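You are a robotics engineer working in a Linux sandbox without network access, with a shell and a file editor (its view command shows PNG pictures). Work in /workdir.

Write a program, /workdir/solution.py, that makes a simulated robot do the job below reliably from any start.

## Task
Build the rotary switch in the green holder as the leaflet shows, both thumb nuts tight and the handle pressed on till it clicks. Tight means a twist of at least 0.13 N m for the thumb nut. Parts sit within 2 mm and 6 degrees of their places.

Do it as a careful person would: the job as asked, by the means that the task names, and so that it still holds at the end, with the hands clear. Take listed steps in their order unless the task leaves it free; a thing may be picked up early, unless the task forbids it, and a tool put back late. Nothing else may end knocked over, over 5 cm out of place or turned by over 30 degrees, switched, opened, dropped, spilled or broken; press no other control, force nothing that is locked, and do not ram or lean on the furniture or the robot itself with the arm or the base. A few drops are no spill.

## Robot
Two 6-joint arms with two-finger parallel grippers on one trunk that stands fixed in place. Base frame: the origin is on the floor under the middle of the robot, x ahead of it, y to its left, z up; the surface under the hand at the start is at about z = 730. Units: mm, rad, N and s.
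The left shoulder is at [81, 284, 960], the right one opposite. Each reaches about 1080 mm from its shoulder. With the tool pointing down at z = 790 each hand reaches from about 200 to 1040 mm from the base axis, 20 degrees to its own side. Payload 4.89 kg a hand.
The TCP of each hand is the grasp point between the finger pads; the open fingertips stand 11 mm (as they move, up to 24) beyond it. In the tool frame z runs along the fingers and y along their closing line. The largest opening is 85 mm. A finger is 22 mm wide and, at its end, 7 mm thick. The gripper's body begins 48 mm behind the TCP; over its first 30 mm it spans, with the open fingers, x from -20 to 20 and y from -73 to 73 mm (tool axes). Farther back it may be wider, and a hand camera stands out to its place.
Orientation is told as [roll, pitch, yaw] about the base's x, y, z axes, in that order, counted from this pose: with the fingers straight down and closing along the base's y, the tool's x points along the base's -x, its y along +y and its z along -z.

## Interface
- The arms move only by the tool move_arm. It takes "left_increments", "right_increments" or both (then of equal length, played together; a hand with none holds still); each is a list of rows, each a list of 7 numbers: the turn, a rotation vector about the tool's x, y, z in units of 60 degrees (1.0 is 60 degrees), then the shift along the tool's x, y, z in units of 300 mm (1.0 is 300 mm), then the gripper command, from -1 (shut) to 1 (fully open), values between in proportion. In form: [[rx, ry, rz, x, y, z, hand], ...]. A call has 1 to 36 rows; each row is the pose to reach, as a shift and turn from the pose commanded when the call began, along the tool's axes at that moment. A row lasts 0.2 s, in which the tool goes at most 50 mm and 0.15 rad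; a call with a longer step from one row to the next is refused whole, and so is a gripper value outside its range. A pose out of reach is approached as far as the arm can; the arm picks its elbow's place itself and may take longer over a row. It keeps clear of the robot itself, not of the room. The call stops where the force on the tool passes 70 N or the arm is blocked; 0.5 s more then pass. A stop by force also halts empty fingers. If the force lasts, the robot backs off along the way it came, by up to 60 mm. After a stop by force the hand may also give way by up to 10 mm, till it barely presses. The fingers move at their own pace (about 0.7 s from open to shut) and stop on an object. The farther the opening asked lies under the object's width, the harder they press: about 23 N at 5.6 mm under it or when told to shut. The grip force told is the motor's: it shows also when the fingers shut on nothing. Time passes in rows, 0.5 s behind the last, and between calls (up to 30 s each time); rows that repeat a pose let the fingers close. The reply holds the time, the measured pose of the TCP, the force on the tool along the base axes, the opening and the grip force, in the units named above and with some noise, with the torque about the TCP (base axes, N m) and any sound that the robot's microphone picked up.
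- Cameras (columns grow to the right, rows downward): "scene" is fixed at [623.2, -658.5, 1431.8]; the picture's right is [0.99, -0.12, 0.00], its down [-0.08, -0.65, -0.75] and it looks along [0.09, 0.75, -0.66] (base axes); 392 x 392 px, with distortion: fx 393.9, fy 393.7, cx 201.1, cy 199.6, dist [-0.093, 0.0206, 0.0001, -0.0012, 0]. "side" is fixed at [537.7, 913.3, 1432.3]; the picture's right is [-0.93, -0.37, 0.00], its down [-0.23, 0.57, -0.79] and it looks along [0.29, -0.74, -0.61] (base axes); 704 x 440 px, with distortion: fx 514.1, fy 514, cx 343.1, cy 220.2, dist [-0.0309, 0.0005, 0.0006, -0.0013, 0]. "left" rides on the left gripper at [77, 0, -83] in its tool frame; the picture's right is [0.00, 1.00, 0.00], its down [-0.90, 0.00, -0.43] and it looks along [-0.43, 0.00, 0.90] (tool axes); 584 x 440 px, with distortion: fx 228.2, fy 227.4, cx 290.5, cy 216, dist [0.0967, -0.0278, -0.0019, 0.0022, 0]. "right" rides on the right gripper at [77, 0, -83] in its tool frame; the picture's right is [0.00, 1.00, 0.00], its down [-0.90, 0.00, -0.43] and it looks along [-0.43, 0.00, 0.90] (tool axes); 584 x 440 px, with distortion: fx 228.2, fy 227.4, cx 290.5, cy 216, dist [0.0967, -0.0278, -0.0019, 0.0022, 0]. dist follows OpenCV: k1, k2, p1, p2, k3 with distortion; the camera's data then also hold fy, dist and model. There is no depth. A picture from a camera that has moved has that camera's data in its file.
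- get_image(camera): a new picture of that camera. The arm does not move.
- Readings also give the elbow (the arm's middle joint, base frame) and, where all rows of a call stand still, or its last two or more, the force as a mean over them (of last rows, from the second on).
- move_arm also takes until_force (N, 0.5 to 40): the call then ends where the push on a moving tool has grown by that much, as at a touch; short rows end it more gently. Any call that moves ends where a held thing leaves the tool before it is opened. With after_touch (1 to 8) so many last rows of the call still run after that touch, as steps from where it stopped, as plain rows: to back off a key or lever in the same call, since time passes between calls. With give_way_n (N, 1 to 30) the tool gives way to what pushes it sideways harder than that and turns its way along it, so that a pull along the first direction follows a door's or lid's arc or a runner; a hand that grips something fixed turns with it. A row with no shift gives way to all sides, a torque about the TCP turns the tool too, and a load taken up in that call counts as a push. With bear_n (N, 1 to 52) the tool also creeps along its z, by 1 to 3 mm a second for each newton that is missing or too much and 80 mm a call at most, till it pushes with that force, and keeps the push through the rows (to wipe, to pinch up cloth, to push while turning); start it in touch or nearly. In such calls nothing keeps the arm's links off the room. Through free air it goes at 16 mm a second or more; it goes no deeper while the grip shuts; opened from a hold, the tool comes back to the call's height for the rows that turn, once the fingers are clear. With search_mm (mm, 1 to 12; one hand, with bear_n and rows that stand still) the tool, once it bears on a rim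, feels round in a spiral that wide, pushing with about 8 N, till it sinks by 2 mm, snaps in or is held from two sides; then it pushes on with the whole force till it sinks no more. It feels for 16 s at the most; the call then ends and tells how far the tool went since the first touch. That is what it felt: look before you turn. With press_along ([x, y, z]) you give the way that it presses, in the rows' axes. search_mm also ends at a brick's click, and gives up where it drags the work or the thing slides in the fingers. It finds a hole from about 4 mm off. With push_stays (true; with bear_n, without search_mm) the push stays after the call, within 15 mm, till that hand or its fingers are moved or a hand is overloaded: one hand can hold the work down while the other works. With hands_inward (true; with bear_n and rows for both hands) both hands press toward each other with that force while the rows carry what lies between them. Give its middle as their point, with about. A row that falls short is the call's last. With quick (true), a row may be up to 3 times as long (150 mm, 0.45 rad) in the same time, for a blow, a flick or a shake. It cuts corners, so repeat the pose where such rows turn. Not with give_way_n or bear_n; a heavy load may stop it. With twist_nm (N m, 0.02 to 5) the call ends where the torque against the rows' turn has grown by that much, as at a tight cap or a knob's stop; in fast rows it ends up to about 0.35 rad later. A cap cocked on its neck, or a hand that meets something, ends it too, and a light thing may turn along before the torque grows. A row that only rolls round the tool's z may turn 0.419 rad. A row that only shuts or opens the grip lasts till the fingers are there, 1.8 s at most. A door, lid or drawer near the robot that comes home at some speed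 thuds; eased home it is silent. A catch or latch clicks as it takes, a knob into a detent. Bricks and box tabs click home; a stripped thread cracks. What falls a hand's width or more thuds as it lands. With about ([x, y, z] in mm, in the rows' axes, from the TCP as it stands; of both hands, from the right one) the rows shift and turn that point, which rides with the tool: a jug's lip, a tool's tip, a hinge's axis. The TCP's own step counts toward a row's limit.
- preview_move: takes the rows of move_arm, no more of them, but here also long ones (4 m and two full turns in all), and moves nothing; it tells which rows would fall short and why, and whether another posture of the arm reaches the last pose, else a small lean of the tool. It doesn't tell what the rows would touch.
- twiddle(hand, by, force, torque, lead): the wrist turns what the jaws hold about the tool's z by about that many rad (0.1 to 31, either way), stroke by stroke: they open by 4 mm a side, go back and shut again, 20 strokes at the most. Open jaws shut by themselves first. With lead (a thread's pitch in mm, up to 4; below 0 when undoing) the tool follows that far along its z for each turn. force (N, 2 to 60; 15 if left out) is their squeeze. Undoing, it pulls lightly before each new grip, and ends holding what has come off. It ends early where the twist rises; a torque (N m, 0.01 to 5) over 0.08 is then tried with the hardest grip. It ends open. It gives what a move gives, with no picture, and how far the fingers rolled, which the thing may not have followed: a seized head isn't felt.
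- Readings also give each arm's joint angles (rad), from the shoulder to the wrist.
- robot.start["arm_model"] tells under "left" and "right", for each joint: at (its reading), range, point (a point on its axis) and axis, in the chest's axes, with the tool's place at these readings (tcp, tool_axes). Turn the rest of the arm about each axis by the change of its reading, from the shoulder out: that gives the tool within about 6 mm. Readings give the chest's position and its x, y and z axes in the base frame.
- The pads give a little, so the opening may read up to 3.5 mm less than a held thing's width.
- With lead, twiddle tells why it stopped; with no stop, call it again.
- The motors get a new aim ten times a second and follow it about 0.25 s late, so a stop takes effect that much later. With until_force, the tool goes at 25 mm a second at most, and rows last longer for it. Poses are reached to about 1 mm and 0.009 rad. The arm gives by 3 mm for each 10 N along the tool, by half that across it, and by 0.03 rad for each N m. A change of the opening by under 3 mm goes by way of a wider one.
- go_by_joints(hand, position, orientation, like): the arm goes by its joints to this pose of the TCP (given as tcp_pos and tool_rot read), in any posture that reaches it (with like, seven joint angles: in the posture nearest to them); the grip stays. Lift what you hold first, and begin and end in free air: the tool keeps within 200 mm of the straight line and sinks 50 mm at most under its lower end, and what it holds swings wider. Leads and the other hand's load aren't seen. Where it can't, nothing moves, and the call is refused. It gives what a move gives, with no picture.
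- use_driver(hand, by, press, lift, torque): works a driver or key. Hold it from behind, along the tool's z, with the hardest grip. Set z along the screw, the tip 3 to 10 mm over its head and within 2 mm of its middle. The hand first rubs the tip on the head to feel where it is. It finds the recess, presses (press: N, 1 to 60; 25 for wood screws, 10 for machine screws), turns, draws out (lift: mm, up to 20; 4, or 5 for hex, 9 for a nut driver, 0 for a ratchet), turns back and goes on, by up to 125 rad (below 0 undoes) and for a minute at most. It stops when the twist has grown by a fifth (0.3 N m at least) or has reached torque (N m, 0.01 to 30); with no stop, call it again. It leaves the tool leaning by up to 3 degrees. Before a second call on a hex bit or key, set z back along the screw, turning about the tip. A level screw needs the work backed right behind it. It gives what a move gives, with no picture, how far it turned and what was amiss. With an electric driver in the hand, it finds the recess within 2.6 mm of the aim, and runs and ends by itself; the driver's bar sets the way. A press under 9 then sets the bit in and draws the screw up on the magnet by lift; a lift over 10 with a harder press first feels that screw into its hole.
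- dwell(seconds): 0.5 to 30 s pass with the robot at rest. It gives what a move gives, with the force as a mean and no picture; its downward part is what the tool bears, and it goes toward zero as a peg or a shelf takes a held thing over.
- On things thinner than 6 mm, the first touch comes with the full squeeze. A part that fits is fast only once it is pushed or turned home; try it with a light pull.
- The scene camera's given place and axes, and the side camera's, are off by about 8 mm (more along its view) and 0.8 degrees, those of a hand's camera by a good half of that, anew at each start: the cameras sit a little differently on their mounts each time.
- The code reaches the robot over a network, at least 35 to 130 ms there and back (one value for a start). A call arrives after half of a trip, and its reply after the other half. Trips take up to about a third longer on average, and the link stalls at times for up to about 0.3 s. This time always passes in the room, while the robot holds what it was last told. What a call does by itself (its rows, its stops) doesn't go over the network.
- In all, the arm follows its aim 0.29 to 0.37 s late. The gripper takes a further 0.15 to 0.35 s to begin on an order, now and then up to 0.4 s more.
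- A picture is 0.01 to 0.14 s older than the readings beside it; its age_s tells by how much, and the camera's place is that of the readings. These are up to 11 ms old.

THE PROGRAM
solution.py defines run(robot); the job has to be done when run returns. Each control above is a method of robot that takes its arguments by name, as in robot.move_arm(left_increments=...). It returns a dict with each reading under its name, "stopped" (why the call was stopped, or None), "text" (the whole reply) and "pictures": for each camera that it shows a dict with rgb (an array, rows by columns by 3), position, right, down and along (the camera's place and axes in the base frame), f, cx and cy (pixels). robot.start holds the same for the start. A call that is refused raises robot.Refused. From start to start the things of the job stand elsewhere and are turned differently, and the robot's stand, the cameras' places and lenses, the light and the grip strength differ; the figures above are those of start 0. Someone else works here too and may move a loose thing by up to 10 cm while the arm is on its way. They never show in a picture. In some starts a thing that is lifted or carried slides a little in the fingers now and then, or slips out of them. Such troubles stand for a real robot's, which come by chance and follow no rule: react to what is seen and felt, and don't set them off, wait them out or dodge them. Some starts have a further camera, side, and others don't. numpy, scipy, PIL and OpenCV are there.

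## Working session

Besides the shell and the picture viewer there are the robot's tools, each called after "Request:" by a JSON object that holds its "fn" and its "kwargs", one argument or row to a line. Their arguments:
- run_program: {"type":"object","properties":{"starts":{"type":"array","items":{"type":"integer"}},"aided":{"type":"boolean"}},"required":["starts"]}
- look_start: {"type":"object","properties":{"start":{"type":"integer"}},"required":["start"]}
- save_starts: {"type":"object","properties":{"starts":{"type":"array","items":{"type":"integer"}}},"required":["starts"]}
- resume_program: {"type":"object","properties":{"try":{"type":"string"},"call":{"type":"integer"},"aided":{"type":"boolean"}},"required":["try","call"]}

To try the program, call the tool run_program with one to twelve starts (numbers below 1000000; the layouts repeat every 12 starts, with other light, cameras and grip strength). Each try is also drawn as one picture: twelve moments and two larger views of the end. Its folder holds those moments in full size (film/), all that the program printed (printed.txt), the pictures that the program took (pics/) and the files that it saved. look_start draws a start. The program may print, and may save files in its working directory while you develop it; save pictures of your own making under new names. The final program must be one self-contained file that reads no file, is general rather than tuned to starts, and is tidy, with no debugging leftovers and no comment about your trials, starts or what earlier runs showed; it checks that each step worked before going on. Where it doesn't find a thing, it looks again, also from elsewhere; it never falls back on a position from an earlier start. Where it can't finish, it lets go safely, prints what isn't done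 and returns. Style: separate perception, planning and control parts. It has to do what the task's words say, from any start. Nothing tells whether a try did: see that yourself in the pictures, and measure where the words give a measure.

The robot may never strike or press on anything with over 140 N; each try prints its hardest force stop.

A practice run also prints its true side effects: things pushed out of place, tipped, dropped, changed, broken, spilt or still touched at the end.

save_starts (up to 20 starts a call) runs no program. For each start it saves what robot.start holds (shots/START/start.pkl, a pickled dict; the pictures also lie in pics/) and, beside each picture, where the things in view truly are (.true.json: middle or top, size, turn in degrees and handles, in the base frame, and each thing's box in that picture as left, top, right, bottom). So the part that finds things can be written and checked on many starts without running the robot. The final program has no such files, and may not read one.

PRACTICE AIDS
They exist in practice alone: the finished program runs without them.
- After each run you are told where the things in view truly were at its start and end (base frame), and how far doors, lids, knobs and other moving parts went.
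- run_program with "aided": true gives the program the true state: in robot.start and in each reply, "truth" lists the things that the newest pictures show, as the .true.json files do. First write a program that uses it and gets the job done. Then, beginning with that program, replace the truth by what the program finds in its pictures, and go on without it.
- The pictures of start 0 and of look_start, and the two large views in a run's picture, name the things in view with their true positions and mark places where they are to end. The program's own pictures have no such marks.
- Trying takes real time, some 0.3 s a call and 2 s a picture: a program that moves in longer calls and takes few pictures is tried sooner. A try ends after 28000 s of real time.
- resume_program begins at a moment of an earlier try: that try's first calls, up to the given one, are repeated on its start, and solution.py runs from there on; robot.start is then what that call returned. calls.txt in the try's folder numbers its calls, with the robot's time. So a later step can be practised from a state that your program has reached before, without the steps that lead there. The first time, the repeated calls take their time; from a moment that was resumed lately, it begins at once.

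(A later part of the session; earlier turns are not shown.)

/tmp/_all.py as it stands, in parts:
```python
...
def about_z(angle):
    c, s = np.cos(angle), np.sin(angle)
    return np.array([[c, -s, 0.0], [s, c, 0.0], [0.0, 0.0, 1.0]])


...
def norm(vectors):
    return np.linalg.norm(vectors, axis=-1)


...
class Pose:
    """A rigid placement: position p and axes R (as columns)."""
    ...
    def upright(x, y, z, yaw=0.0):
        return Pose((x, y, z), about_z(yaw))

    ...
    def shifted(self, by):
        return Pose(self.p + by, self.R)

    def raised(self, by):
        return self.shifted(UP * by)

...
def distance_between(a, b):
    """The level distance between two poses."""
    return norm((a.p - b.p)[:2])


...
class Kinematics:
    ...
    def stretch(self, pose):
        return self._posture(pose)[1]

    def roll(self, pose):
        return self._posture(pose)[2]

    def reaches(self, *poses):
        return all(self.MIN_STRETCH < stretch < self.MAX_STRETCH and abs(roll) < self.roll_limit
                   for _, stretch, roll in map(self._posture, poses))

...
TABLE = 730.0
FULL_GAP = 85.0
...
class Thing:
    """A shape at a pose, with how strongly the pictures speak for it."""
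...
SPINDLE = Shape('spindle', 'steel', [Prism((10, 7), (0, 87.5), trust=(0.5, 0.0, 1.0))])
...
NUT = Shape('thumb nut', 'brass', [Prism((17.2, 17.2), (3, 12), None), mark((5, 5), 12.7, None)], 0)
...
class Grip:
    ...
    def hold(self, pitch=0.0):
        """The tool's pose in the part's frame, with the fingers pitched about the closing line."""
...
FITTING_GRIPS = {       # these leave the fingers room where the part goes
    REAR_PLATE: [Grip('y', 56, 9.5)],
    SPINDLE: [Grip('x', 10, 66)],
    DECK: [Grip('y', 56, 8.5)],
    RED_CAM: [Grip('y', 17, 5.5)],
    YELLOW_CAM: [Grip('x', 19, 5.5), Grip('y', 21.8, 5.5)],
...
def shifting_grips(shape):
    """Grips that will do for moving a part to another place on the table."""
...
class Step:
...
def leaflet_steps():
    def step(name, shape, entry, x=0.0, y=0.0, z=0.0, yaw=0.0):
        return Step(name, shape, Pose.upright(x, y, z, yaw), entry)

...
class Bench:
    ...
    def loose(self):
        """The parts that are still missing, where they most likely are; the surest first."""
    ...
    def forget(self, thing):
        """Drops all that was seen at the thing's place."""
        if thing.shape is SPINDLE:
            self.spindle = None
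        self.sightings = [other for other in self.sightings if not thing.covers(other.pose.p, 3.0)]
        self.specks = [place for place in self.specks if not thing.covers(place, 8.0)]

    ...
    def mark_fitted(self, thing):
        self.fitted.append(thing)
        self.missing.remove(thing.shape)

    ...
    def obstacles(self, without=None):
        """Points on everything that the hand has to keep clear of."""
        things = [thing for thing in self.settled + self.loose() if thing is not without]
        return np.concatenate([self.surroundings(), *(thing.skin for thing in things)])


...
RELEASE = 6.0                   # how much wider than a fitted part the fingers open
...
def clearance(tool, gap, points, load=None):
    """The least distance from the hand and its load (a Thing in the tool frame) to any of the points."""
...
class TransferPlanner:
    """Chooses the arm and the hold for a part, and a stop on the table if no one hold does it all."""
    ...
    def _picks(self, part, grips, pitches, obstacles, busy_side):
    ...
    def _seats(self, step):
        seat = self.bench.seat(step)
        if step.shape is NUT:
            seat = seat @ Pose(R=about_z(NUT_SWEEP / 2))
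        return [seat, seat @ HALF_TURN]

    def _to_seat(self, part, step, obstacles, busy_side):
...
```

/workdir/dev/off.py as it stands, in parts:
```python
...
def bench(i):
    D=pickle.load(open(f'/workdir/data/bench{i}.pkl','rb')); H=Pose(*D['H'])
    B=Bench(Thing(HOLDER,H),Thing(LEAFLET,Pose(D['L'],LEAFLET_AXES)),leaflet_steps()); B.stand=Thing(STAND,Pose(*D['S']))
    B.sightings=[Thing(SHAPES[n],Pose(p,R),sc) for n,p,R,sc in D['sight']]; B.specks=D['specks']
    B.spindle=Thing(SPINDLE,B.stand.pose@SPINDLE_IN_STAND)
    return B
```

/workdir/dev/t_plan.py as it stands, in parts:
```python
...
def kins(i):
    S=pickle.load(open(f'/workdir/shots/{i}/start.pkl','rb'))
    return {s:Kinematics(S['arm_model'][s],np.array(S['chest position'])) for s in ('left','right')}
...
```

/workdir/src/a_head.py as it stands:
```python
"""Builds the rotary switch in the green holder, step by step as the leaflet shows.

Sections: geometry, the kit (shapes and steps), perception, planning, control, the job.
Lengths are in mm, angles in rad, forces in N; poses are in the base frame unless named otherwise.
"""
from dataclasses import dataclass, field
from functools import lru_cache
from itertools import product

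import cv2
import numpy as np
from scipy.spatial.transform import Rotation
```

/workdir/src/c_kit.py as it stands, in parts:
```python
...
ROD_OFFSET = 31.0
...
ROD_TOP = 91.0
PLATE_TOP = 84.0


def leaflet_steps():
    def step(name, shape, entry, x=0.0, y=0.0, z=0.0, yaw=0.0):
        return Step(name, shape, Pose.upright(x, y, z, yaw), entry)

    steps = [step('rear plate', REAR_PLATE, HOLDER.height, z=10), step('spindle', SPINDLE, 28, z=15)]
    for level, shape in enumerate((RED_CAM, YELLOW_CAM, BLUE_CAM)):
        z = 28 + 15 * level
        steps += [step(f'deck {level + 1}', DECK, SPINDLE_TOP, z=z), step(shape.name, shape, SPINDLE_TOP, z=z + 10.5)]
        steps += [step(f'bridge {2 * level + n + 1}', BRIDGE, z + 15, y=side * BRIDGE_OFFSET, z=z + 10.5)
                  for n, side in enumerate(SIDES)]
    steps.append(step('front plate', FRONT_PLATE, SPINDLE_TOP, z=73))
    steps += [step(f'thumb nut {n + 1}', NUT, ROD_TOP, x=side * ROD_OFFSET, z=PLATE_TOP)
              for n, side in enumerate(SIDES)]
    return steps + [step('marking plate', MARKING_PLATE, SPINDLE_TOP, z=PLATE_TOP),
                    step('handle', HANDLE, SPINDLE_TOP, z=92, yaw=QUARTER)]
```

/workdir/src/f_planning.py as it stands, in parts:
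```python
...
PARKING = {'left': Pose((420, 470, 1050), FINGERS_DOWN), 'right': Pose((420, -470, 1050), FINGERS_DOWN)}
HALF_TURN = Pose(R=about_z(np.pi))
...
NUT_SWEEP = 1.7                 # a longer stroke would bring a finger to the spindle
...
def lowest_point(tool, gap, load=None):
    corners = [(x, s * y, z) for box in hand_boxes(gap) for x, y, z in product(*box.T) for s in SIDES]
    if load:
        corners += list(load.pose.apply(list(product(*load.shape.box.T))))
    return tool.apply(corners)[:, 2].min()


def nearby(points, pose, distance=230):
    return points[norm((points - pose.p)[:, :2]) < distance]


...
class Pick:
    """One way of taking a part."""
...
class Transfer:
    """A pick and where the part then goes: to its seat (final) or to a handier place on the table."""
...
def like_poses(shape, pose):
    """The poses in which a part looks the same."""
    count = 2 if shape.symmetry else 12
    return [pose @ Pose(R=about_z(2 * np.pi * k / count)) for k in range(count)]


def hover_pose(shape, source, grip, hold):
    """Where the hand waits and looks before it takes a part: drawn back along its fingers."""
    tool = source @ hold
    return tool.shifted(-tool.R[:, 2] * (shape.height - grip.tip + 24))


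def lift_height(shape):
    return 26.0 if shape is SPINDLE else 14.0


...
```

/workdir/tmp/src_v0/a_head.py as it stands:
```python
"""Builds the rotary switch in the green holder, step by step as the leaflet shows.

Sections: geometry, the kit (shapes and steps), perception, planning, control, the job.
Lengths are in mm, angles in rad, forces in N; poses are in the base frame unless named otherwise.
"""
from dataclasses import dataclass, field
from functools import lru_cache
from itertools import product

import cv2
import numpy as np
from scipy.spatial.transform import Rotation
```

```bash
cd /workdir; cat src/e_bench.py src/f_planning.py src/g_control.py
```

```text
def overlap(a, b):
    """Whether two things could not both be where they were seen."""
    return bool(distance_between(a.pose, b.pose) < a.shape.radius + b.shape.radius + 2
                and (a.covers(b.skin, 1.0).any() or b.covers(a.skin, 1.0).any()))


class Bench:
    """What is known about the things on the table."""

    SIDE_LIMITS = (-580.0, 525.0)       # counted from the holder, the neighbours' tall things begin here
    KIT_LIMITS = (-520.0, 430.0)        # and their small ones here

    def __init__(self, holder, leaflet, steps):
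        self.holder, self.leaflet = holder, leaflet
        self.stand = self.spindle = None
        self.missing = [step.shape for step in steps]
        self.fitted = []
        self.sightings = []
        self.specks = []

    @property
    def settled(self):
        """The things that stay where they are."""
        return [thing for thing in (self.holder, self.stand, *self.fitted) if thing]

    def seat(self, step):
        return self.holder.pose @ step.seat

    def note(self, looks, size):
        """Takes in what views show within squares; looks are pairs of a view and its square's middle."""
        if not self.stand:
            self.stand = find_fixture(looks, STAND, size, [self.holder, self.leaflet])
            self.spindle = self.stand and Thing(SPINDLE, self.stand.pose @ SPINDLE_IN_STAND)
        known = [self.leaflet, *self.settled, *filter(None, [self.spindle])]
        shapes = [shape for shape in dict.fromkeys(self.missing) if shape is not SPINDLE]
        found = []
        for view, middle in looks:
            things, places = find_parts(view, shapes, middle, size, known)
            found += filter(self._may_be_ours, things)
            self.specks += places
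        views = [view for view, _ in looks]
        fresh = [cross_check(views, thing, known) for thing in without_repeats(found)]
        self.sightings = without_repeats(self.sightings + [thing for thing in fresh if thing.score > 0.2])

    def _may_be_ours(self, thing):
        side = thing.pose.p[1] - self.holder.pose.p[1]
        return thing.shape.radius > 25 or self.KIT_LIMITS[0] < side < self.KIT_LIMITS[1]

    def loose(self):
        """The parts that are still missing, where they most likely are; the surest first."""
        parts = []
        for thing in self.sightings:
            wanted = sum(p.shape is thing.shape for p in parts) < self.missing.count(thing.shape)
            if wanted and not any(overlap(thing, other) for other in [*parts, *self.settled]):
                parts.append(thing)
        return [*filter(None, [self.spindle]), *parts]

    def forget(self, thing):
        """Drops all that was seen at the thing's place."""
        if thing.shape is SPINDLE:
            self.spindle = None
        self.sightings = [other for other in self.sightings if not thing.covers(other.pose.p, 3.0)]
        self.specks = [place for place in self.specks if not thing.covers(place, 8.0)]

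    def confirm(self, thing):
        """Takes the thing as surely there."""
        self.forget(thing)
        if thing.shape is SPINDLE:
            self.spindle = thing
        else:
            self.sightings.insert(0, thing)
        thing.score = 1.0

    def mark_fitted(self, thing):
        self.fitted.append(thing)
        self.missing.remove(thing.shape)

    def surroundings(self):
        """Points on the leaflet, on the cheeks that prop it, and on the bounds toward the neighbours."""
        board = self.leaflet.skin
        rim = board[np.abs(self.leaflet.pose.local(board)[:, 1]) > 209][::8]
        cheeks = np.concatenate([rim - UP * drop for drop in range(12, 260, 12)])
        bounds = [(x, y, z) for x in range(-100, 400, 20) for y in self.SIDE_LIMITS for z in range(40, 340, 20)]
        return np.concatenate([board, cheeks[cheeks[:, 2] > TABLE], self.holder.pose.p + bounds])

    def obstacles(self, without=None):
        """Points on everything that the hand has to keep clear of."""
        things = [thing for thing in self.settled + self.loose() if thing is not without]
        return np.concatenate([self.surroundings(), *(thing.skin for thing in things)])


# ======================================================================================
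# Planning
# ======================================================================================

CLEAR_HEIGHT = TABLE + 115      # over everything that stands on the table
PARKING = {'left': Pose((420, 470, 1050), FINGERS_DOWN), 'right': Pose((420, -470, 1050), FINGERS_DOWN)}
HALF_TURN = Pose(R=about_z(np.pi))
RELEASE = 6.0                   # how much wider than a fitted part the fingers open
NUT_SWEEP = 1.7                 # a longer stroke would bring a finger to the spindle


def line_of_poses(start, goal, yaws, shift, angle):
    """Poses from start (left out) to goal, at most shift and angle apart; yaws are both ends' yaws."""
    leans = [yaw_and_lean(p.R)[1] for p in (start, goal)]
    swing = np.hypot(yaws[1] - yaws[0], norm(leans[1] - leans[0])) * 1.05
    count = max(1, int(np.ceil(max(norm(goal.p - start.p) / shift, swing / angle))))
    return [Pose(start.p + (goal.p - start.p) * t,
                 tool_axes(yaws[0] + (yaws[1] - yaws[0]) * t, leans[0] + (leans[1] - leans[0]) * t))
            for t in np.arange(1, count + 1) / count]


def box_distance(points, boxes):
    outside = np.maximum(np.maximum(boxes[:, 0] - points[:, None], points[:, None] - boxes[:, 1]), 0)
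    return float(norm(outside).min(initial=40.0))


def clearance(tool, gap, points, load=None):
    """The least distance from the hand and its load (a Thing in the tool frame) to any of the points."""
    local = tool.local(points)
    local = local[(np.abs(local[:, 0]) < 130) & (np.abs(local[:, 1]) < 110) & (local[:, 2] < 130)]
    room = box_distance(load.pose.local(local), load.shape.box[None]) if load else 40.0
    local[:, 1] = np.abs(local[:, 1])
    return min(room, box_distance(local[local[:, 2] < 50], hand_boxes(gap)))


def lowest_point(tool, gap, load=None):
    corners = [(x, s * y, z) for box in hand_boxes(gap) for x, y, z in product(*box.T) for s in SIDES]
    if load:
        corners += list(load.pose.apply(list(product(*load.shape.box.T))))
    return tool.apply(corners)[:, 2].min()


def nearby(points, pose, distance=230):
    return points[norm((points - pose.p)[:, :2]) < distance]


def viewing_pose(kinematics, target, distance, obstacles, yaw=0.0, slant=(0.0, -0.35)):
    """A tool pose that shows the target at the given slant (x, y) from the camera's axis, or None.

    Of the poses that are in reach and clear, it is the one nearest to upright and to the given yaw.
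    """
    ray = CAMERA_IN_TOOL.p + CAMERA_IN_TOOL.R @ unit(np.array([*slant, 1.0])) * distance
    outward = unit((target - kinematics.shoulder)[:2])
    options = sorted(product(np.arange(0, 0.8, 0.1), np.radians(np.arange(-180, 180, 20))),
                     key=lambda o: 4 * o[0] + abs(o[1]) / 2)
    for lean, change in options:
        axes = tool_axes(yaw + change, outward * lean)
        pose = Pose(target - axes @ ray, axes)
        pose = pose.raised(max(0.0, CLEAR_HEIGHT - lowest_point(pose, FULL_GAP)))
        if (kinematics.reaches(pose) and kinematics.stretch(pose) < 0.98
                and clearance(pose, FULL_GAP, obstacles) > 25):
            return pose
    return None


def route(kinematics, start, goal, gap, obstacles, floor, load=None):
    """Poses from straight over start to straight over goal that clear all in between, or None.

    A load is carried no higher than it has to be. Where the straight way is shut, the hand draws back first.
    """
    ends = [(pose, clearance(pose, gap, obstacles, load)) for pose in (start, goal)]

    def safe_height(pose):
        margin = min(10.0, *(room + distance_between(pose, end) / 3 - 0.5 for end, room in ends))
        rise = floor - lowest_point(pose, gap, load)
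        near = nearby(obstacles, pose)
        heights = pose.p[2] + (rise if load else max(rise, 0.0)) + np.arange(0, 200, 10)
        return next((z for z in heights if clearance(pose.at_height(z), gap, near, load) >= max(margin, 0.5)), 2000)

    for back_first, back_last in ((0, 0), (60, 0), (0, 60), (70, 70), (140, 0), (0, 140), (150, 150)):
        corners = [start, start.shifted((-back_first, 0, 0)), goal.shifted((-back_last, 0, 0)), goal]
        poses = [start]
        for a, b in zip(corners, corners[1:]):
            poses += line_of_poses(a, b, [kinematics.unwound_yaw(a), kinematics.unwound_yaw(b)], 22.0, 0.13)
        heights = np.array([safe_height(pose) for pose in poses])
        heights[[0, -1]] = np.maximum(heights[[0, -1]], (start.p[2], goal.p[2]))
        heights = np.max([heights, np.r_[heights[1:], 0], np.r_[0, heights[:-1]]], 0)
        poses = [pose.at_height(z) for pose, z in zip(poses, heights)]
        if kinematics.reaches(*poses):
            return poses
    return None


@dataclass
class Pick:
    """One way of taking a part."""
    side: str
    grip: Grip
    hold: Pose          # the tool in the part's frame
    source: Pose        # the part, turned to the one of its like poses that the hold refers to
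    opening: float
    cost: float


@dataclass
class Transfer:
    """A pick and where the part then goes: to its seat (final) or to a handier place on the table."""
    pick: Pick
    target: Pose
    final: bool


def like_poses(shape, pose):
    """The poses in which a part looks the same."""
    count = 2 if shape.symmetry else 12
    return [pose @ Pose(R=about_z(2 * np.pi * k / count)) for k in range(count)]


def hover_pose(shape, source, grip, hold):
    """Where the hand waits and looks before it takes a part: drawn back along its fingers."""
    tool = source @ hold
    return tool.shifted(-tool.R[:, 2] * (shape.height - grip.tip + 24))


def lift_height(shape):
    return 26.0 if shape is SPINDLE else 14.0


class TransferPlanner:
    """Chooses the arm and the hold for a part, and a stop on the table if no one hold does it all."""

    def __init__(self, kinematics, bench):
        self.kinematics, self.bench = kinematics, bench

    def plan(self, parts, step, busy_side):
        """A transfer for one of the parts, straight to the seat if possible; None if none can be taken."""
        for planner in (self._to_seat, self._to_table):
            for part in parts:
                transfer = planner(part, step, self.bench.obstacles(part), busy_side)
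                if transfer:
                    return part, transfer
        return None

    def resting_place(self, side, shape, hold, width, near):
        """Where a held part can be put down, or None."""
        obstacles = self.bench.obstacles()
        return next((place for place in self._free_places(shape, near, obstacles)
                     if self._put_down_cost(side, place @ hold, width, obstacles) is not None), None)

    def _strain(self, side, *poses):
        """A cost for poses near the arm's limits; None if one is beyond them or near the other hand."""
        kinematics = self.kinematics[side]
        other = next(pose for name, pose in PARKING.items() if name != side)
        if not kinematics.reaches(*poses) or min(distance_between(pose, other) for pose in poses) < 270:
            return None
        return max(100 * max(kinematics.stretch(pose) - 0.96, 0) + 0.2 * abs(kinematics.roll(pose)) for pose in poses)

    def _picks(self, part, grips, pitches, obstacles, busy_side):
        obstacles, own, picks = nearby(obstacles, part.pose, 330), part.skin, []
        for side, (rank, grip), pitch, source in product(self.kinematics, enumerate(grips), pitches,
                                                         like_poses(part.shape, part.pose)):
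            hold = grip.hold(pitch)
            tool, hover = source @ hold, hover_pose(part.shape, source, grip, hold)
            strain = self._strain(side, tool, hover, tool.raised(lift_height(part.shape) + 12))
            if strain is None or lowest_point(tool, grip.width) < TABLE + 1:
                continue
            way = [tool.shifted((hover.p - tool.p) * share) for share in (0.0, 0.3, 0.65, 1.0)]
            for extra in (22, 14, 8):
                opening = min(grip.width + extra, FULL_GAP)
                room = min(clearance(pose, opening, obstacles) for pose in way)
                if room >= 3 + extra / 8 and clearance(tool, opening, own) >= 1.5:
                    cost = strain + 15 * abs(pitch) + 2 * rank + (22 - extra) / 8 + max(10 - room, 0) / 3
                    picks.append(Pick(side, grip, hold, source, opening, cost + 0.7 * (side != busy_side)))
                    break
        return sorted(picks, key=lambda pick: pick.cost)

    def _seats(self, step):
        seat = self.bench.seat(step)
        if step.shape is NUT:
            seat = seat @ Pose(R=about_z(NUT_SWEEP / 2))
        return [seat, seat @ HALF_TURN]

    def _to_seat(self, part, step, obstacles, busy_side):
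        most = {NUT: 0, SPINDLE: 7}.get(step.shape, 2)
        near_seat = nearby(obstacles, self.bench.seat(step))
        options = []
        for pick in self._picks(part, FITTING_GRIPS[step.shape], np.arange(-most, most + 1) / 10, obstacles, busy_side):
            if options and pick.cost > min(cost for cost, _ in options):
                break
            for seat in self._seats(step):
                tool = seat @ pick.hold
                way = [tool.raised(z) for z in np.linspace(0, step.waiting_height - step.seat.p[2] + 8, 8)]
                if step.shape is NUT:
                    way.append(tool @ Pose(R=about_z(NUT_SWEEP)))
                strain = self._strain(pick.side, *way)
                if strain is not None and min(clearance(pose, pick.grip.width + RELEASE, near_seat)
                                              for pose in way) >= 0.8:
                    options.append((pick.cost + strain, Transfer(pick, seat, True)))
        return min(options, key=lambda option: option[0])[1] if options else None

    def _free_places(self, shape, near, obstacles):
        """Poses on the open table before the holder, the handiest first."""
        holder = self.bench.holder.pose
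        taken = np.concatenate([obstacles, np.reshape(self.bench.specks, (-1, 3))])[:, :2]
        places = [holder.p + (x, y, 0) for x in range(-250, -60, 20) for y in range(-260, 261, 20)]
        places = [place for place in places if norm(taken - place[:2]).min() > shape.radius + 32]
        places.sort(key=lambda place: norm(place - near.p) + norm(place - holder.p))
        return [Pose.upright(*place, holder.yaw + k * np.pi / 4) for place in places
                for k in (0, 4, 2, 6, 1, 3, 5, 7)]

    def _put_down_cost(self, side, tool, width, obstacles):
        strain = self._strain(side, tool, tool.raised(50))
        if strain is not None and strain < 2 and clearance(tool, min(width + 14, FULL_GAP), obstacles) > 6:
            return strain
        return None

    def _to_table(self, part, step, obstacles, busy_side):
        if step.shape is SPINDLE:
            return None
        picks = self._picks(part, shifting_grips(step.shape), np.arange(-5, 6) * 0.16, obstacles, busy_side)[:6]
        for place in self._free_places(step.shape, part.pose, obstacles) if picks else ():
            pick = next((pick for pick in picks
                         if self._put_down_cost(pick.side, place @ pick.hold, pick.grip.width, obstacles) is not None),
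                        None)
            if pick and self._to_seat(Thing(step.shape, place), step, obstacles, pick.side):
                return Transfer(pick, place, False)
        return None

# ======================================================================================
# Control
# ======================================================================================

class Trouble(Exception):
    """A step did not go as planned."""


class Arm:
    """One arm with its gripper and camera. Goals are poses of the TCP in the base frame."""

    ROW_SHIFT = 45.0
    ROW_TURN = 0.14
    ROWS_PER_CALL = 30
    TURN_PER_CALL = 2.6

    def __init__(self, robot, side):
        self.robot, self.side = robot, side
        self.readings = dict(robot.start)
        self.kinematics = Kinematics(robot.start['arm_model'][side], np.array(robot.start['chest position']))
        self.aim = self.pose
        self.opening = FULL_GAP
        self.mount = CameraMount()

    def _reading(self, name):
        return np.array(self.readings[f'{self.side}_{name}'], float)

    @property
    def pose(self):
        return Pose(self._reading('tcp_pos'),
                    Rotation.from_euler('xyz', self._reading('tool_rot')).as_matrix() @ FINGERS_DOWN)

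    @property
    def gap(self):
        return float(self._reading('finger_gap'))

    @property
    def force(self):
        return self._reading('wrist_force')

    def _note(self, reply):
        self.readings.update(reply)
        return reply

    def _send(self, poses, **options):
        """One call of move_arm through the given poses."""
        grip = float(np.clip(2 * self.opening / FULL_GAP - 1, -1, 1))
        steps = [self.aim.inverse() @ pose for pose in poses]
        rows = [[*map(float, turn_vector(s.R) / (np.pi / 3)), *map(float, s.p / 300), grip] for s in steps]
        reply = self._note(self.robot.move_arm(**{f'{self.side}_increments': rows}, **options))
        yielding = 'bear_n' in options or 'give_way_n' in options
        self.aim = self.pose if reply['stopped'] or yielding else poses[-1]
        return reply

    def _line(self, start, goal, row_shift):
        """Poses from start to goal, a row apart."""
        yaws = [self.kinematics.unwound_yaw(p) for p in (start, goal)]
        return line_of_poses(start, goal, yaws, row_shift, self.ROW_TURN)

    def move(self, *goals, rest=2, row_shift=ROW_SHIFT, **options):
        """Goes through the goals in straight lines. Returns why it was stopped, or None."""
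        miss = self.aim.inverse() @ self.pose
        if norm(miss.p) > 7 or norm(turn_vector(miss.R)) > 0.03:
            self.aim = self.pose
        poses = []
        for goal in goals:
            poses += self._line(poses[-1] if poses else self.aim, goal, row_shift)
        while poses:
            turns = [norm(turn_vector(self.aim.R.T @ p.R)) for p in poses[:self.ROWS_PER_CALL]]
            count = next((i for i, a in enumerate(turns) if a > self.TURN_PER_CALL), len(turns))
            batch, poses = poses[:count], poses[count:]
            stopped = self._send(batch + ([] if poses else batch[-1:] * rest), **options)['stopped']
            if stopped:
                return stopped
        return None

    def settle(self, goal, tolerance=0.35, tries=10):
        """Repeats small corrections until the TCP stands over the goal. Returns the sideways error."""
        for _ in range(tries):
            error = goal.p - self.pose.p
            if norm(error[:2]) <= tolerance and abs(error[2]) <= 1.5:
                break
            self._send([Pose(self.aim.p + error, goal.R)])
        return norm((goal.p - self.pose.p)[:2])

    def shift(self, by, **options):
        return self.move(self.aim.shifted(by), **options)

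    def set_gap(self, gap):
        """Opens or shuts the fingers and waits for them. Returns the opening that they reach."""
        self.opening = gap
        self._send([self.aim])
        return self.gap

    def dwell(self, seconds=0.5):
        self._note(self.robot.dwell(seconds=seconds))

    def look(self):
        picture = self.robot.get_image(camera=self.side)['pictures'][self.side]
        return View(picture, self.mount, self.gap)
```

```bash
cd /workdir/dev; cat t_plan.py t_bench.py off.py build.py x_common.py x_collect.py
```

```text
from off import *
def kins(i):
    S=pickle.load(open(f'/workdir/shots/{i}/start.pkl','rb'))
    return {s:Kinematics(S['arm_model'][s],np.array(S['chest position'])) for s in ('left','right')}
def pitch(h): return round(float(norm(yaw_and_lean(h.R)[1])),2)
if __name__=='__main__':
  for i in map(int,sys.argv[1:]):
    B=bench(i); K=kins(i); P=TransferPlanner(K,B); side='left'; out=[]; t0=time.time(); at=dict(PARKING)
    for st in leaflet_steps():
        txt=''
        for _ in range(3):
            r=P.plan([p for p in B.loose() if p.shape is st.shape],st,side)
            if r is None: txt+='NONE!!'; part=[p for p in B.loose() if p.shape is st.shape][0]; B.forget(part); B.mark_fitted(Thing(st.shape,B.seat(st))); break
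            part,t=r; k=t.pick
            if k.side!=side:
                if route(K[side],at[side],PARKING[side],85,B.obstacles(),TABLE+37) is None: txt+='noPARK!!'
                at[side]=PARKING[side]
            side=k.side
            txt+=side[0].upper()+(f'p{pitch(k.hold)}' if pitch(k.hold) else '')+('' if k.opening-k.grip.width>20 else f'o{k.opening-k.grip.width:.0f}')+('*' if t.final and k.grip is not FITTING_GRIPS[st.shape][0] else '')+('' if t.final else '>')
            hv=hover_pose(st.shape,k.source,k.grip,k.hold)
            if route(K[side],at[side],hv,k.opening,B.obstacles(),TABLE+37) is None: txt+='noROUTE1!!'
            B.forget(part); load_=Thing(st.shape,k.hold.inverse())
            goal=(t.target.at_height(TABLE+(st.waiting_height if t.final else 14)))@k.hold
            r=route(K[side],(k.source@k.hold).raised(lift_height(st.shape)),goal,k.grip.width,B.obstacles(),TABLE+30,load_)
            if r is None: txt+='noROUTE2!!'
            at[side]=goal
            if t.final: B.mark_fitted(Thing(st.shape,B.seat(st))); break
            B.confirm(Thing(st.shape,t.target))
        out.append(st.name.split()[0][:4]+':'+txt)
    print(i,'%.0fs'%(time.time()-t0),' '.join(out))
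from off import *
N={'contact deck':'deck','contact bridge':'bridge'}
for i in map(int,sys.argv[1:]):
    V,M,H=calibrated(i); t0=time.time(); ov=[V['over_left'],V['over_right']]
    L=find_leaflet(ov,H)
    cal=[v for n,v in V.items() if n.startswith('cal')]
    B=Bench(Thing(HOLDER,H),L,leaflet_steps()); U,_=load(i); h0=find_fixture([(U[n],np.array([750,50,TABLE])) for n in ('over_left','over_right')],HOLDER,600); print(h0.pose.p-H.p,round(h0.score,2),end=' ')
    t1=time.time()
    B.note([(v,H.p+((-220,-30,160)[int(n[-2])],(-340,-115,110,335)[int(n[-1])],0)) for n,v in V.items() if n.startswith('sur')],380)
    S=B.stand; pickle.dump(dict(H=(H.p,H.R),L=L.pose.p,S=(S.pose.p,S.pose.R),sight=[(t.shape.name,t.pose.p,t.pose.R,t.score) for t in B.sightings],specks=B.specks),open(f'/workdir/data/bench{i}.pkl','wb'))
    parts=B.loose(); bad=[]
    for t in truth(i):
        if t['name']=='flat spindle': continue
        n=N.get(t['name'],t['name']); c=np.array(t['centre'][:2])
        if not any(p.shape.name==n and norm(p.pose.p[:2]-c)<2 and abs(wrap(p.pose.yaw-np.radians(t['yaw']),np.pi))<.15 for p in parts): bad.append((n,c-H.p[:2]))
    rest=[t for t in B.sightings if t not in parts and not any(overlap(t,p) for p in parts+B.settled)]
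    riv=max([(t.score-p.score,t.shape.name,p.shape.name) for t in B.sightings for p in parts if t not in parts and overlap(t,p)])
    print(i,'stand',(S.pose.p-H.p)[:2],round(np.degrees(S.pose.yaw),1),round(S.score,2),'%.0fs %.0fs'%(t1-t0,time.time()-t1),len(parts),'missed',bad,'weakest',[(p.shape.name,round(p.score,2)) for p in parts[-1:]],'false',[(p.shape.name,round(p.score,2)) for p in rest[:1]],'rival %.2f %s/%s'%riv)
import sys; sys.path.insert(0,'/workdir/dev')
from lib import *
from truth import truth,holder_of
from sheet import grid
import time
def load(i,f=None):
    D=pickle.load(open(f or f'/workdir/data/s{i}.pkl','rb')); M={s:CameraMount() for s in ('left','right')}; V={}
    for n,p in D.items():
        side='left' if 'left' in n else 'right' if 'right' in n else p.get('side')
        V[n]=View(p,M[side],p['gap']) if side else View(p)
        V[n].side=side; V[n].raw=p
    for s in M:
        vs=[v for n,v in V.items() if v.side==s and n.startswith('cal')]
        if vs: M[s].match_readings(vs,[Pose(v.raw['tcp'],v.raw['R']) for v in vs])
    return V,M
def calibrated(i):
    V,M=load(i); C=pickle.load(open('/workdir/data/cal.pkl','rb'))[i]
    for s in M: M[s].correction=Pose(*C[s][0])
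    return V,M,Pose(*C['left'][1])
def overlay(v,items,px=300,gain=1.4,cover=(),pad=1.3,dots=True):
    uv=np.concatenate([picture_edges(v,s,p,cover)[1] for s,p in items])
    if not len(uv): return np.zeros((px,px,3),np.uint8)
    c=(uv.min(0)+uv.max(0))/2; s=px/((uv.max(0)-uv.min(0)).max()*pad+4); A=np.array([[s,0,px/2-s*c[0]],[0,s,px/2-s*c[1]]])
    im=np.clip(cv2.warpAffine(v.rgb[:,:,::-1].copy(),A,(px,px),flags=cv2.INTER_CUBIC)*gain,0,255).astype(np.uint8)
    if dots:
      for q in uv@A[:,:2].T+A[:,2]: cv2.circle(im,(int(q[0]*16),int(q[1]*16)),12,(255,0,255),-1,cv2.LINE_AA,4)
    return np.ascontiguousarray(im[::-1,::-1])
def label(im,t): cv2.putText(im,t,(3,13),0,.45,(0,255,255),1,cv2.LINE_AA); return im
def save(ims,n,name='a'): cv2.imwrite(f'/workdir/tmp/{name}.png',grid(ims,n))
SHAPES={s.name:s for s in (REAR_PLATE,DECK,RED_CAM,YELLOW_CAM,BLUE_CAM,BRIDGE,FRONT_PLATE,MARKING_PLATE,NUT,HANDLE,SPINDLE)}
def bench(i):
    D=pickle.load(open(f'/workdir/data/bench{i}.pkl','rb')); H=Pose(*D['H'])
    B=Bench(Thing(HOLDER,H),Thing(LEAFLET,Pose(D['L'],LEAFLET_AXES)),leaflet_steps()); B.stand=Thing(STAND,Pose(*D['S']))
    B.sightings=[Thing(SHAPES[n],Pose(p,R),sc) for n,p,R,sc in D['sight']]; B.specks=D['specks']
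    B.spindle=Thing(SPINDLE,B.stand.pose@SPINDLE_IN_STAND)
    return B
import sys,glob
s=''.join(open(f).read() for f in sorted(glob.glob('/workdir/src/*.py')))
for f in sys.argv[1:]: s+='\n\n'+open(f'/workdir/dev/{f}.py').read()
open('/workdir/solution.py','w').write(s.rstrip('\n')+'\n'); compile(s,'solution.py','exec'); print(len(s.splitlines()),'lines')
import pickle,os,sys,json,glob
np.set_printoptions(suppress=True,precision=2,linewidth=200)
HOLDERS=[(840,105),(790,55),(640,55),(790,155),(790,-45),(740,5),(640,55),(790,5),(840,5),(790,105),(840,-45),(790,5)]
SAVED={}
def keep(name,v,arm):
    pickle.dump(dict(v.raw,tcp=arm.pose.p,R=arm.pose.R,gap=arm.gap,side=arm.side,
        mount=[arm.mount.told.p,arm.mount.told.R,arm.mount.offset,arm.mount.correction.p,arm.mount.correction.R]),open(name+'.pkl','wb'))
def _look(self,name=None):
    pic=self.robot.get_image(camera=self.side)['pictures'][self.side]
    v=View(pic,self.mount,self.gap); v.raw=pic
    if name: keep(name,v,self)
    return v
Arm.look=_look
def known_mounts(arms,i):
    D=pickle.load(open(f'/workdir/data/s{i}.pkl','rb')); C=pickle.load(open('/workdir/data/cal.pkl','rb'))[i]
    for s,a in arms.items():
        ps=[p for n,p in D.items() if n.startswith('cal_'+s)]
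        a.mount.match_readings([View(p) for p in ps],[Pose(p['tcp'],p['R']) for p in ps]); a.mount.correction=Pose(*C[s][0])
    return Pose(*C['left'][1])
def known_parts(i):
    F,_=pickle.load(open(f'/workdir/data/find{i}.pkl','rb')); out={}
    for f in sorted(F,key=lambda f:-f[3]):
        if f[3]>.45 and all(norm(p.p-f[1])>15 for l in out.values() for p in l): out.setdefault(f[0],[]).append(Pose.upright(*f[1],f[2]))
    return out
def brief(a,tag):
    t=a.readings['text']; extra=[l for l in t.split('\n') if not l.startswith(('left_','right_','time','chest','left joints','right joints'))]
    print(f"  [{a.readings['time']}] {tag}: p",a.pose.p,'F',a.force,'T',a._reading('torque'),'gap',a.gap,a._reading('finger_force'),' '.join(extra)[:300].replace('the force on the tool changed by as much as was asked; the commanded pose now lies on the row\'s line, as far along as the tool got','force'))
import pickle,os
HOLDERS=[(840,105),(790,55),(640,55),(790,155),(790,-45),(740,5),(640,55),(790,5),(840,5),(790,105),(840,-45),(790,5)]
def plan_collect(kins,h):
    leaf=leaflet_points(h); H=np.array([*h,TABLE+18]); out={'left':[],'right':[]}
    for side,k in kins.items():
        head=k.heading(Pose(H,tool_axes(0)))
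        s=1 if side=='left' else -1
        for i,(yaw,sl,d) in enumerate([(-2.6,(0,-.35),200),(-1.57,(.5,-.4),230),(-.6,(-.5,-.15),230),(0.4,(0,-.05),205),(1.57,(-.5,-.45),230),(2.6,(.45,-.15),230)]):
            out[side].append((f'cal_{side}_{i}',viewing_pose(k,H,d,leaf,head+yaw,sl)))
    for j,dy in enumerate((-340,-115,110,335)):
        for i,dx in enumerate((-220,-30,160)):
            T=np.array([h[0]+dx,h[1]+dy,TABLE]); side='left' if T[1]>0 else 'right'
            out[side].append((f'sur_{side}_{i}{j}',viewing_pose(kins[side],T,240,leaf,0.0)))
    return out
def run(robot):
    n=int(os.getcwd().split('start')[-1]); h=HOLDERS[n%12]
    arms={s:Arm(robot,s) for s in ('left','right')}
    park={s:Pose((420,470*k,1050),tool_axes(0)) for s,k in (('left',1),('right',-1))}
    data={}
    def shot(a,name):
        v=a.look(); data[name]=dict(v.picture,tcp=a.pose.p,R=a.pose.R,gap=a.gap)
    plan=plan_collect({s:a.kinematics for s,a in arms.items()},h)
    for s,a in arms.items(): a.move(park[s])
    data['scene']=robot.get_image(camera='scene')['pictures']['scene']
    for s,a in arms.items():
        a.move(Pose((600,60 if s=='left' else -60,1080),tool_axes(0,(.2,0)))); shot(a,'over_'+s)
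        for name,p in plan[s]:
            if p is None: print('no pose',name); continue
            st=a.move(p,rest=3); shot(a,name)
            e=a.pose.p-p.p
            if st or norm(e)>3: print(name,st,e,a.readings['text'][:200])
        a.move(a.pose.at_height(950).shifted((-60,0,0)) if a.kinematics.reaches(a.pose.at_height(950).shifted((-60,0,0))) else a.pose,park[s])
    pickle.dump(data,open('data.pkl','wb')); print('time',a.readings['time'])
```

```bash
cd /workdir/dev; cat > t_p1.py <<'E'
from t_plan import *
i=int(sys.argv[1]); B=bench(i); K=kins(i); P=TransferPlanner(K,B)
t0=time.time(); B.loose(); print('loose',time.time()-t0); t0=time.time(); o=B.obstacles(); print('obst',time.time()-t0,len(o))
for st in leaflet_steps():
    part=[p for p in B.loose() if p.shape is st.shape][0]; ob=B.obstacles(part); t0=time.time()
    most = {NUT: 0, SPINDLE: 7}.get(st.shape, 2)
    picks=P._picks(part, FITTING_GRIPS[st.shape], np.arange(-most, most + 1) / 10, ob, 'left')
    t1=time.time()
    res=[]
    for g in FITTING_GRIPS[st.shape]:
      for seat in P._seats(st):
        tool=seat@g.hold(0); way=[tool.raised(z) for z in np.linspace(0, st.waiting_height - st.seat.p[2] + 8, 8)]
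        res.append(round(min(clearance(p,g.width+RELEASE,ob) for p in way),1))
    t=P._to_seat(part,st,ob,'left')
    print(st.name,len(picks),'%.2f %.2f'%(t1-t0,time.time()-t1),res,bool(t),flush=True)
    B.forget(part); B.mark_fitted(Thing(st.shape,B.seat(st)))
E
timeout 200 python t_p1.py 2
```

```text
loose 0.0022814273834228516
obst 0.0031905174255371094 8244
rear plate 6 0.05 0.07 [3.1, 3.1] True
spindle 42 0.15 0.17 [7.7, 7.7] True
deck 1 10 0.03 0.05 [2.0, 2.0] True
red cam 4 0.22 0.26 [1.3, 1.3] True
bridge 1 40 0.15 0.15 [1.3, 0.0, 0.0, 1.3] True
bridge 2 30 0.07 0.08 [0.0, 1.3, 1.3, 0.0] True
deck 2 16 0.12 0.14 [3.5, 3.5] True
yellow cam 20 0.03 0.05 [1.4, 1.4, 1.5, 1.5] True
bridge 3 40 0.10 0.13 [1.3, 1.3, 1.3, 1.3] True
bridge 4 10 0.02 0.04 [1.3, 1.3, 1.3, 1.3] True
deck 3 10 0.02 0.04 [4.2, 4.2] True
blue cam 20 0.03 0.05 [1.4, 1.4] True
bridge 5 2 0.12 0.14 [1.3, 0.2, 0.2, 1.3] True
bridge 6 32 0.04 0.06 [0.2, 1.3, 1.3, 0.2] True
front plate 14 0.04 0.06 [5.4, 5.4] True
thumb nut 1 22 0.04 0.25 [0.4, 0.4] False
thumb nut 2 11 0.01 0.08 [0.4, 0.4] False
marking plate 0 0.27 0.28 [3.5, 3.5] False
handle 14 0.04 0.05 [3.8, 3.8] True
```

```bash
cd /workdir; python - <<'E'
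p='/workdir/src/c_kit.py'; s=open(p).read()
s=s.replace("""PLATE_TOP = 84.0
""","""PLATE_TOP = 84.0
THREAD_START = 88.5         # a nut's underside when it rests on the rod's end
""")
s=s.replace("x=side * ROD_OFFSET, z=PLATE_TOP)","x=side * ROD_OFFSET, z=THREAD_START)")
open(p,'w').write(s)
E
cd dev; timeout 100 python t_p1.py 2 | tail -5; (timeout 250 python -u t_plan.py 0 1 2 3 4 5 > /tmp/o1 2>&1 &  timeout 250 python -u t_plan.py 6 7 8 9 10 11 > /tmp/o2 2>&1; wait); cat /tmp/o1 /tmp/o2
```

```text
front plate 14 0.04 0.05 [5.4, 5.4] True
thumb nut 1 22 0.04 0.24 [0.7, 0.7] False
thumb nut 2 11 0.01 0.08 [0.7, 0.7] False
marking plate 0 0.28 0.34 [3.5, 3.5] False
handle 14 0.05 0.07 [3.8, 3.8] True
```

```bash
cd /workdir/dev; cat x_r6.py; cat lib.py; cat show.py
```

```text
def insert(m,tol=1.5,force=6):
    a=m.a
    for attempt in range(3):
        E=m.G.raised(TABLE+m.entry+1.5-m.T.p[2])
        for k in range(8):
            e=E.p-a.pose.p
            if norm(e[:2])<.35+.06*k and abs(e[2])<1.5: break
            a._send([Pose(a.aim.p+e*(1 if norm(e)>2 else .6),E.R)])
        print('  settled',k,e)
        a.shift(UP*(m.G.p[2]-2.5-a.pose.p[2]),until_force=force); brief(a,'down'); print('  rel',a.pose.p-m.G.p)
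        if a.pose.p[2]-m.G.p[2]<tol: return
        if m.search(3,8)<tol: return
        a.shift(UP*(m.G.p[2]-2.5-a.pose.p[2]),until_force=force); brief(a,'down2'); print('  rel',a.pose.p-m.G.p)
        if a.pose.p[2]-m.G.p[2]<tol: return
        a.shift(UP*(E.p[2]+3-a.pose.p[2]))
    raise Trouble('no')

def stroke(a,centre,frm,to,gap,step=.4,**kw):
    a.opening=gap; n=int(np.ceil(abs(to-frm)/step))
    return a._send([Pose(centre,tool_axes(y)) for y in np.linspace(frm,to,n+1)],**kw)['stopped']

def curve(a,c,y0,n,limit=.3):
    stroke(a,c,yaw_and_lean(a.aim.R)[0],y0,24); a.set_gap(0); y=y0
    for k in range(n):
        y-=.04; a._send([Pose(c,tool_axes(y))]*3); t=[a._reading('torque')[2]]
        for j in range(2): a.dwell(); t.append(a._reading('torque')[2])
        print('  curve',round(y-y0,2),round(yaw_and_lean(a.pose.R)[0]-y0,3),np.array(t),a.force,a.gap,[l for l in a.readings['text'].split('\n') if 'sound' in l or 'heard' in l])
        if abs(np.mean(t))>limit: break

def run(robot):
    m=M(robot); P=m.parts
    m.pick(REAR_PLATE,P['rear plate'][0],'y',56,9.5); m.over(m.at(0,0,10),18); insert(m); m.release()
    m.pick(SPINDLE,Pose.upright(m.H.p[0]+115,m.H.p[1]-135,734,QUARTER),'x',10,68); m.over(m.at(0,0,15),28); insert(m); m.release()
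    for k in range(3):
        m.pick(DECK,P['deck'][k],'y',56,8); m.over(m.at(0,0,28+15*k),103); insert(m,3); m.release()
    m.pick(FRONT_PLATE,P['front plate'][0],'y',56,3); m.over(m.at(0,0,73),103); insert(m); m.release()
    for sd,N in zip(SIDES,P['thumb nut']):
        m.pick(NUT,Pose.upright(*N.p,0),'y',17.2,1.5); a=m.a
        T=m.at(31*sd,0,89); T.R=about_z(QUARTER+.85)
        m.held=Pose(m.held.p,FINGERS_DOWN.T)
        m.over(T,91); print('  roll',a.kinematics.roll(a.pose))
        a.settle(m.G.raised(3.5),.35,8)
        a.shift(UP*-10,until_force=4); brief(a,'nut down'); print('  rel',a.pose.p-m.G.p, a._reading('tool_rot'))
        y0=yaw_and_lean(a.aim.R)[0]; y1=y0-1.7; c=a.aim.p-UP*.5
        for k in range(28):
            st=stroke(a,c,y0,y1,0 if k==0 else 13.5); t=a._reading('torque')[2]; print(k,t,a.force[2],st or '',end='; ')
            if k>15 and abs(t)>.07: break
            stroke(a,c,y1,y0,24)
        curve(a,c,y0,22,.2 if sd<0 else .5)
        m.T=m.at(31*sd,0,84); m.release(8)
    m.pick(MARKING_PLATE,P['marking plate'][0],'y',52,2); m.over(m.at(0,0,84),103); insert(m); m.release()
    m.pick(HANDLE,P['handle'][0],'y',11.2,12); a=m.a; m.over(m.at(0,0,92,QUARTER),103)
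    a.settle(m.G.raised(13),.35,8)
    for f in (5,10,15,20,25):
        a.shift(UP*-16,until_force=f); brief(a,'handle'); print('  rel',a.pose.p-m.G.p); a.look(m.tag+f'_f{f}')
        if 'click' in a.readings['text'] or a.force[2]>40: break
    a.shift(UP*2); m.release()
import glob,os,sys,pickle,numpy as np
np.set_printoptions(suppress=True,precision=2,linewidth=200)
def source(): return ''.join(open(f).read() for f in sorted(glob.glob('/workdir/src/*.py')))
_s=source(); open('/tmp/_all.py','w').write(_s)
exec(compile(_s,'/tmp/_all.py','exec'))
from off import *
def pv(run,name):
    f=glob.glob(f'/workdir/runs/{run}*/{name}*.pkl')[0]; p=pickle.load(open(f,'rb')); m=CameraMount(); a=p['mount']
    m.told=Pose(a[0],a[1]); m.offset=a[2]; m.correction=Pose(a[3],a[4]); v=View(p,m,p['gap']); v.raw=p; v.name=os.path.basename(f)[:-4]; return v
def crop(v,z=2,box=(170,140,410,380),gain=1.3):
    im=v.rgb[box[1]:box[3],box[0]:box[2],::-1][::-1,::-1]
    return label(np.ascontiguousarray(np.clip(cv2.resize(im,None,fx=z,fy=z,interpolation=cv2.INTER_CUBIC)*gain,0,255).astype(np.uint8)),v.name)
if __name__=='__main__':
    save([crop(pv(*a.split('/')),1.85) for a in sys.argv[1:]],4)
```

```bash
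cd /workdir; python - <<'E'
p='/workdir/src/f_planning.py'; s=open(p).read()
i=s.index("class TransferPlanner:")
s=s[:i]+'''class TransferPlanner:
    """Chooses the arm and the hold for a part, and a stop on the table if no one hold does it all."""

    def __init__(self, kinematics, bench):
        self.kinematics, self.bench = kinematics, bench

    def plan(self, parts, step, busy_side):
        """One of the parts and its transfer, straight to the seat if possible; None if none can be taken."""
        seatings = self._seatings(step)
        for planner in (self._to_seat, self._to_table) if seatings else ():
            for part in parts:
                transfer = planner(part, seatings, self.bench.obstacles(part), busy_side)
                if transfer:
                    return part, transfer
        return None

    def resting_place(self, side, shape, hold, width, near):
        """Where a held part can be put down, or None."""
        obstacles = self.bench.obstacles()
        return next((place for place in self._free_places(shape, near, obstacles)
                     if self._can_put_down(side, place @ hold, width, obstacles)), None)

    def _strain(self, side, *poses):
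        """A cost for poses near the arm's limits; None if one is beyond them or near the other hand."""
        kinematics = self.kinematics[side]
        other = next(pose for name, pose in PARKING.items() if name != side)
        if not kinematics.reaches(*poses) or min(distance_between(pose, other) for pose in poses) < 270:
            return None
        return max(100 * max(kinematics.stretch(pose) - 0.96, 0) + 0.2 * abs(kinematics.roll(pose)) for pose in poses)

    def _seatings(self, step):
        """For each (side, grip, pitch) with which the part can be fitted: the cost and the seat."""
        seat, seatings = self.bench.seat(step), {}
        obstacles = nearby(self.bench.obstacles(), seat)
        if step.shape is NUT:
            seat = seat @ Pose(R=about_z(NUT_SWEEP / 2))
        most = {NUT: 0, SPINDLE: 7}.get(step.shape, 2)
        for (rank, grip), pitch, pose in product(enumerate(FITTING_GRIPS[step.shape]), np.arange(-most, most + 1) / 10,
                                                 (seat, seat @ HALF_TURN)):
            tool = pose @ grip.hold(pitch)
            way = [tool.raised(z) for z in np.linspace(0, step.waiting_height - step.seat.p[2] + 8, 8)]
            if step.shape is NUT:
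                way.append(tool @ Pose(R=about_z(NUT_SWEEP)))
            if min(clearance(at, grip.width + RELEASE, obstacles) for at in way) < 0.5:
                continue
            for side in self.kinematics:
                strain, key = self._strain(side, *way), (side, grip, pitch)
                if strain is not None and strain + 2 * rank < seatings.get(key, (np.inf,))[0]:
                    seatings[key] = strain + 2 * rank, pose
        return seatings

    def _picks(self, part, ways, obstacles, busy_side):
        """The picks that are in reach and clear, the best first; ways are triples of side, grip and pitch."""
        obstacles, own, picks = nearby(obstacles, part.pose, 330), part.skin, []
        for (side, grip, pitch), source in product(ways, like_poses(part.shape, part.pose)):
            hold = grip.hold(pitch)
            tool, hover = source @ hold, hover_pose(part.shape, source, grip, hold)
            strain = self._strain(side, tool, hover, tool.raised(lift_height(part.shape) + 12))
            if strain is None or lowest_point(tool, grip.width) < TABLE + 1:
                continue
            way = [tool.shifted((hover.p - tool.p) * share) for share in (0.0, 0.3, 0.65, 1.0)]
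            for extra in (22, 14, 8):
                opening = min(grip.width + extra, FULL_GAP)
                room = min(clearance(pose, opening, obstacles) for pose in way)
                if room >= 3 + extra / 8 and clearance(tool, opening, own) >= 1.5:
                    cost = strain + 15 * abs(pitch) + (22 - extra) / 8 + max(10 - room, 0) / 3
                    picks.append(Pick(side, grip, pitch, source, opening, cost + 0.7 * (side != busy_side)))
                    break
        return sorted(picks, key=lambda pick: pick.cost)

    def _to_seat(self, part, seatings, obstacles, busy_side):
        options = [(pick, *seatings[pick.side, pick.grip, pick.pitch])
                   for pick in self._picks(part, seatings, obstacles, busy_side)]
        if not options:
            return None
        pick, _, seat = min(options, key=lambda option: option[0].cost + option[1])
        return Transfer(pick, seat, True)

    def _free_places(self, shape, near, obstacles):
        """Poses on the open table before the holder, the handiest first."""
        holder = self.bench.holder.pose
        taken = np.concatenate([obstacles, np.reshape(self.bench.specks, (-1, 3))])[:, :2]
        places = [holder.p + (x, y, 0) for x in range(-250, -60, 20) for y in range(-260, 261, 20)]
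        places = [place for place in places if norm(taken - place[:2]).min() > shape.radius + 32]
        places.sort(key=lambda place: norm(place - near.p) + norm(place - holder.p))
        return [Pose.upright(*place, holder.yaw + k * np.pi / 4) for place in places
                for k in (0, 4, 2, 6, 1, 3, 5, 7)]

    def _can_put_down(self, side, tool, width, obstacles):
        strain = self._strain(side, tool, tool.raised(50))
        return strain is not None and strain < 2 and clearance(tool, min(width + 14, FULL_GAP), obstacles) > 6

    def _to_table(self, part, seatings, obstacles, busy_side):
        if part.shape is SPINDLE:
            return None
        ways = product(self.kinematics, shifting_grips(part.shape), np.arange(-5, 6) * 0.16)
        picks = self._picks(part, ways, obstacles, busy_side)[:6]
        stops = ((pick, place) for place in self._free_places(part.shape, part.pose, obstacles) for pick in picks
                 if self._can_put_down(pick.side, place @ pick.hold, pick.grip.width, obstacles))
        return next((Transfer(pick, place, False) for pick, place in islice(stops, 60)
                     if self._to_seat(Thing(part.shape, place), seatings, obstacles, pick.side)), None)
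'''
s=s.replace('''    hold: Pose          # the tool in the part's frame
    source: Pose        # the part, turned to the one of its like poses that the hold refers to
    opening: float
    cost: float
''','''    pitch: float
    source: Pose        # the part, turned to the one of its like poses that the grip refers to
    opening: float
    cost: float

    @property
    def hold(self):
        return self.grip.hold(self.pitch)
''')
open(p,'w').write(s)
p='/workdir/src/a_head.py'; s=open(p).read()
s=s.replace("from dataclasses import dataclass, field\nfrom functools import lru_cache\nfrom itertools import product","from dataclasses import dataclass\nfrom itertools import islice, product")
open(p,'w').write(s)
E
cd dev; (timeout 250 python -u t_plan.py 0 1 2 3 4 5 > /tmp/o1 2>&1 &  timeout 250 python -u t_plan.py 6 7 8 9 10 11 > /tmp/o2 2>&1; wait); cat /tmp/o1 /tmp/o2
```

```text
0 5s rear:NONE!! spin:Rp0.4 deck:L red:Lp0.2 brid:L brid:L deck:L yell:L brid:Rp0.2 brid:L deck:L blue:Lo14 brid:L brid:Rp0.32>L fron:Lp0.16o9>L thum:L thum:L mark:L hand:Rp0.2
1 6s rear:L spin:Rp0.1 deck:L red:R brid:L brid:R deck:L yell:L brid:R brid:R deck:L blue:R>R brid:L brid:R fron:L thum:R thum:L mark:R hand:R
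2 9s rear:L spin:L deck:L red:Lp0.2o8 brid:L brid:L deck:L yell:R brid:R brid:R deck:L blue:L brid:Rp0.2 brid:R fron:L thum:L thum:R mark:R>R hand:R
3 7s rear:L spin:Lp0.2 deck:L red:L brid:Lo8* brid:L deck:L yell:Rp0.2 brid:L brid:Lo14 deck:L blue:Rp0.2 brid:Lp0.1 brid:L fron:L thum:Lo14 thum:R>L mark:Lo8>L hand:L
4 6s rear:L spin:R deck:L red:Rp0.1 brid:R brid:Ro14 deck:L yell:Rp0.48>R brid:R brid:R deck:Rp0.2 blue:Lp0.1 brid:R brid:L fron:L thum:R thum:R mark:L hand:R
5 6s rear:L spin:R deck:L red:R brid:R brid:R deck:L yell:L brid:R brid:R deck:R blue:Lp0.1 brid:R brid:R fron:L thum:L thum:R mark:R hand:R
6 7s rear:L spin:L deck:L red:L brid:Lp0.2o8* brid:L deck:L yell:L brid:L brid:L deck:L blue:L brid:R brid:Rp0.16>R fron:R thum:R thum:R mark:L hand:L
7 7s rear:L spin:Rp0.1 deck:L red:L brid:L brid:R deck:L yell:R brid:R brid:R deck:Lp0.48o9>L blue:L brid:Lo14 brid:L fron:L thum:R thum:R mark:L hand:R
8 7s rear:L spin:Rp0.2 deck:Lp0.1 red:L brid:Rp0.1 brid:Rp0.2 deck:L yell:R brid:Lp0.1 brid:R deck:L blue:R brid:Rp0.1 brid:R fron:Lp0.8o9>L thum:R thum:R mark:R hand:R
9 9s rear:L spin:Rp0.2 deck:L red:L brid:L brid:Lp0.1 deck:L yell:L brid:L brid:L deck:L blue:L brid:Rp0.1 brid:R>R fron:L thum:R thum:R>L mark:L hand:L
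10 6s rear:R spin:Rp0.2 deck:Lp0.2 red:R brid:R brid:R deck:Lp0.2 yell:Rp0.2 brid:R brid:R deck:R blue:R brid:Rp0.1 brid:Rp0.32>R fron:Lp0.32o9>R thum:R thum:R mark:Rp0.1 hand:NONE!!
11 5s rear:L spin:Rp0.1 deck:L red:R brid:R brid:Rp0.1 deck:R yell:R brid:R brid:R deck:L blue:L brid:R brid:R fron:Lp0.1 thum:L thum:L mark:L hand:L
```

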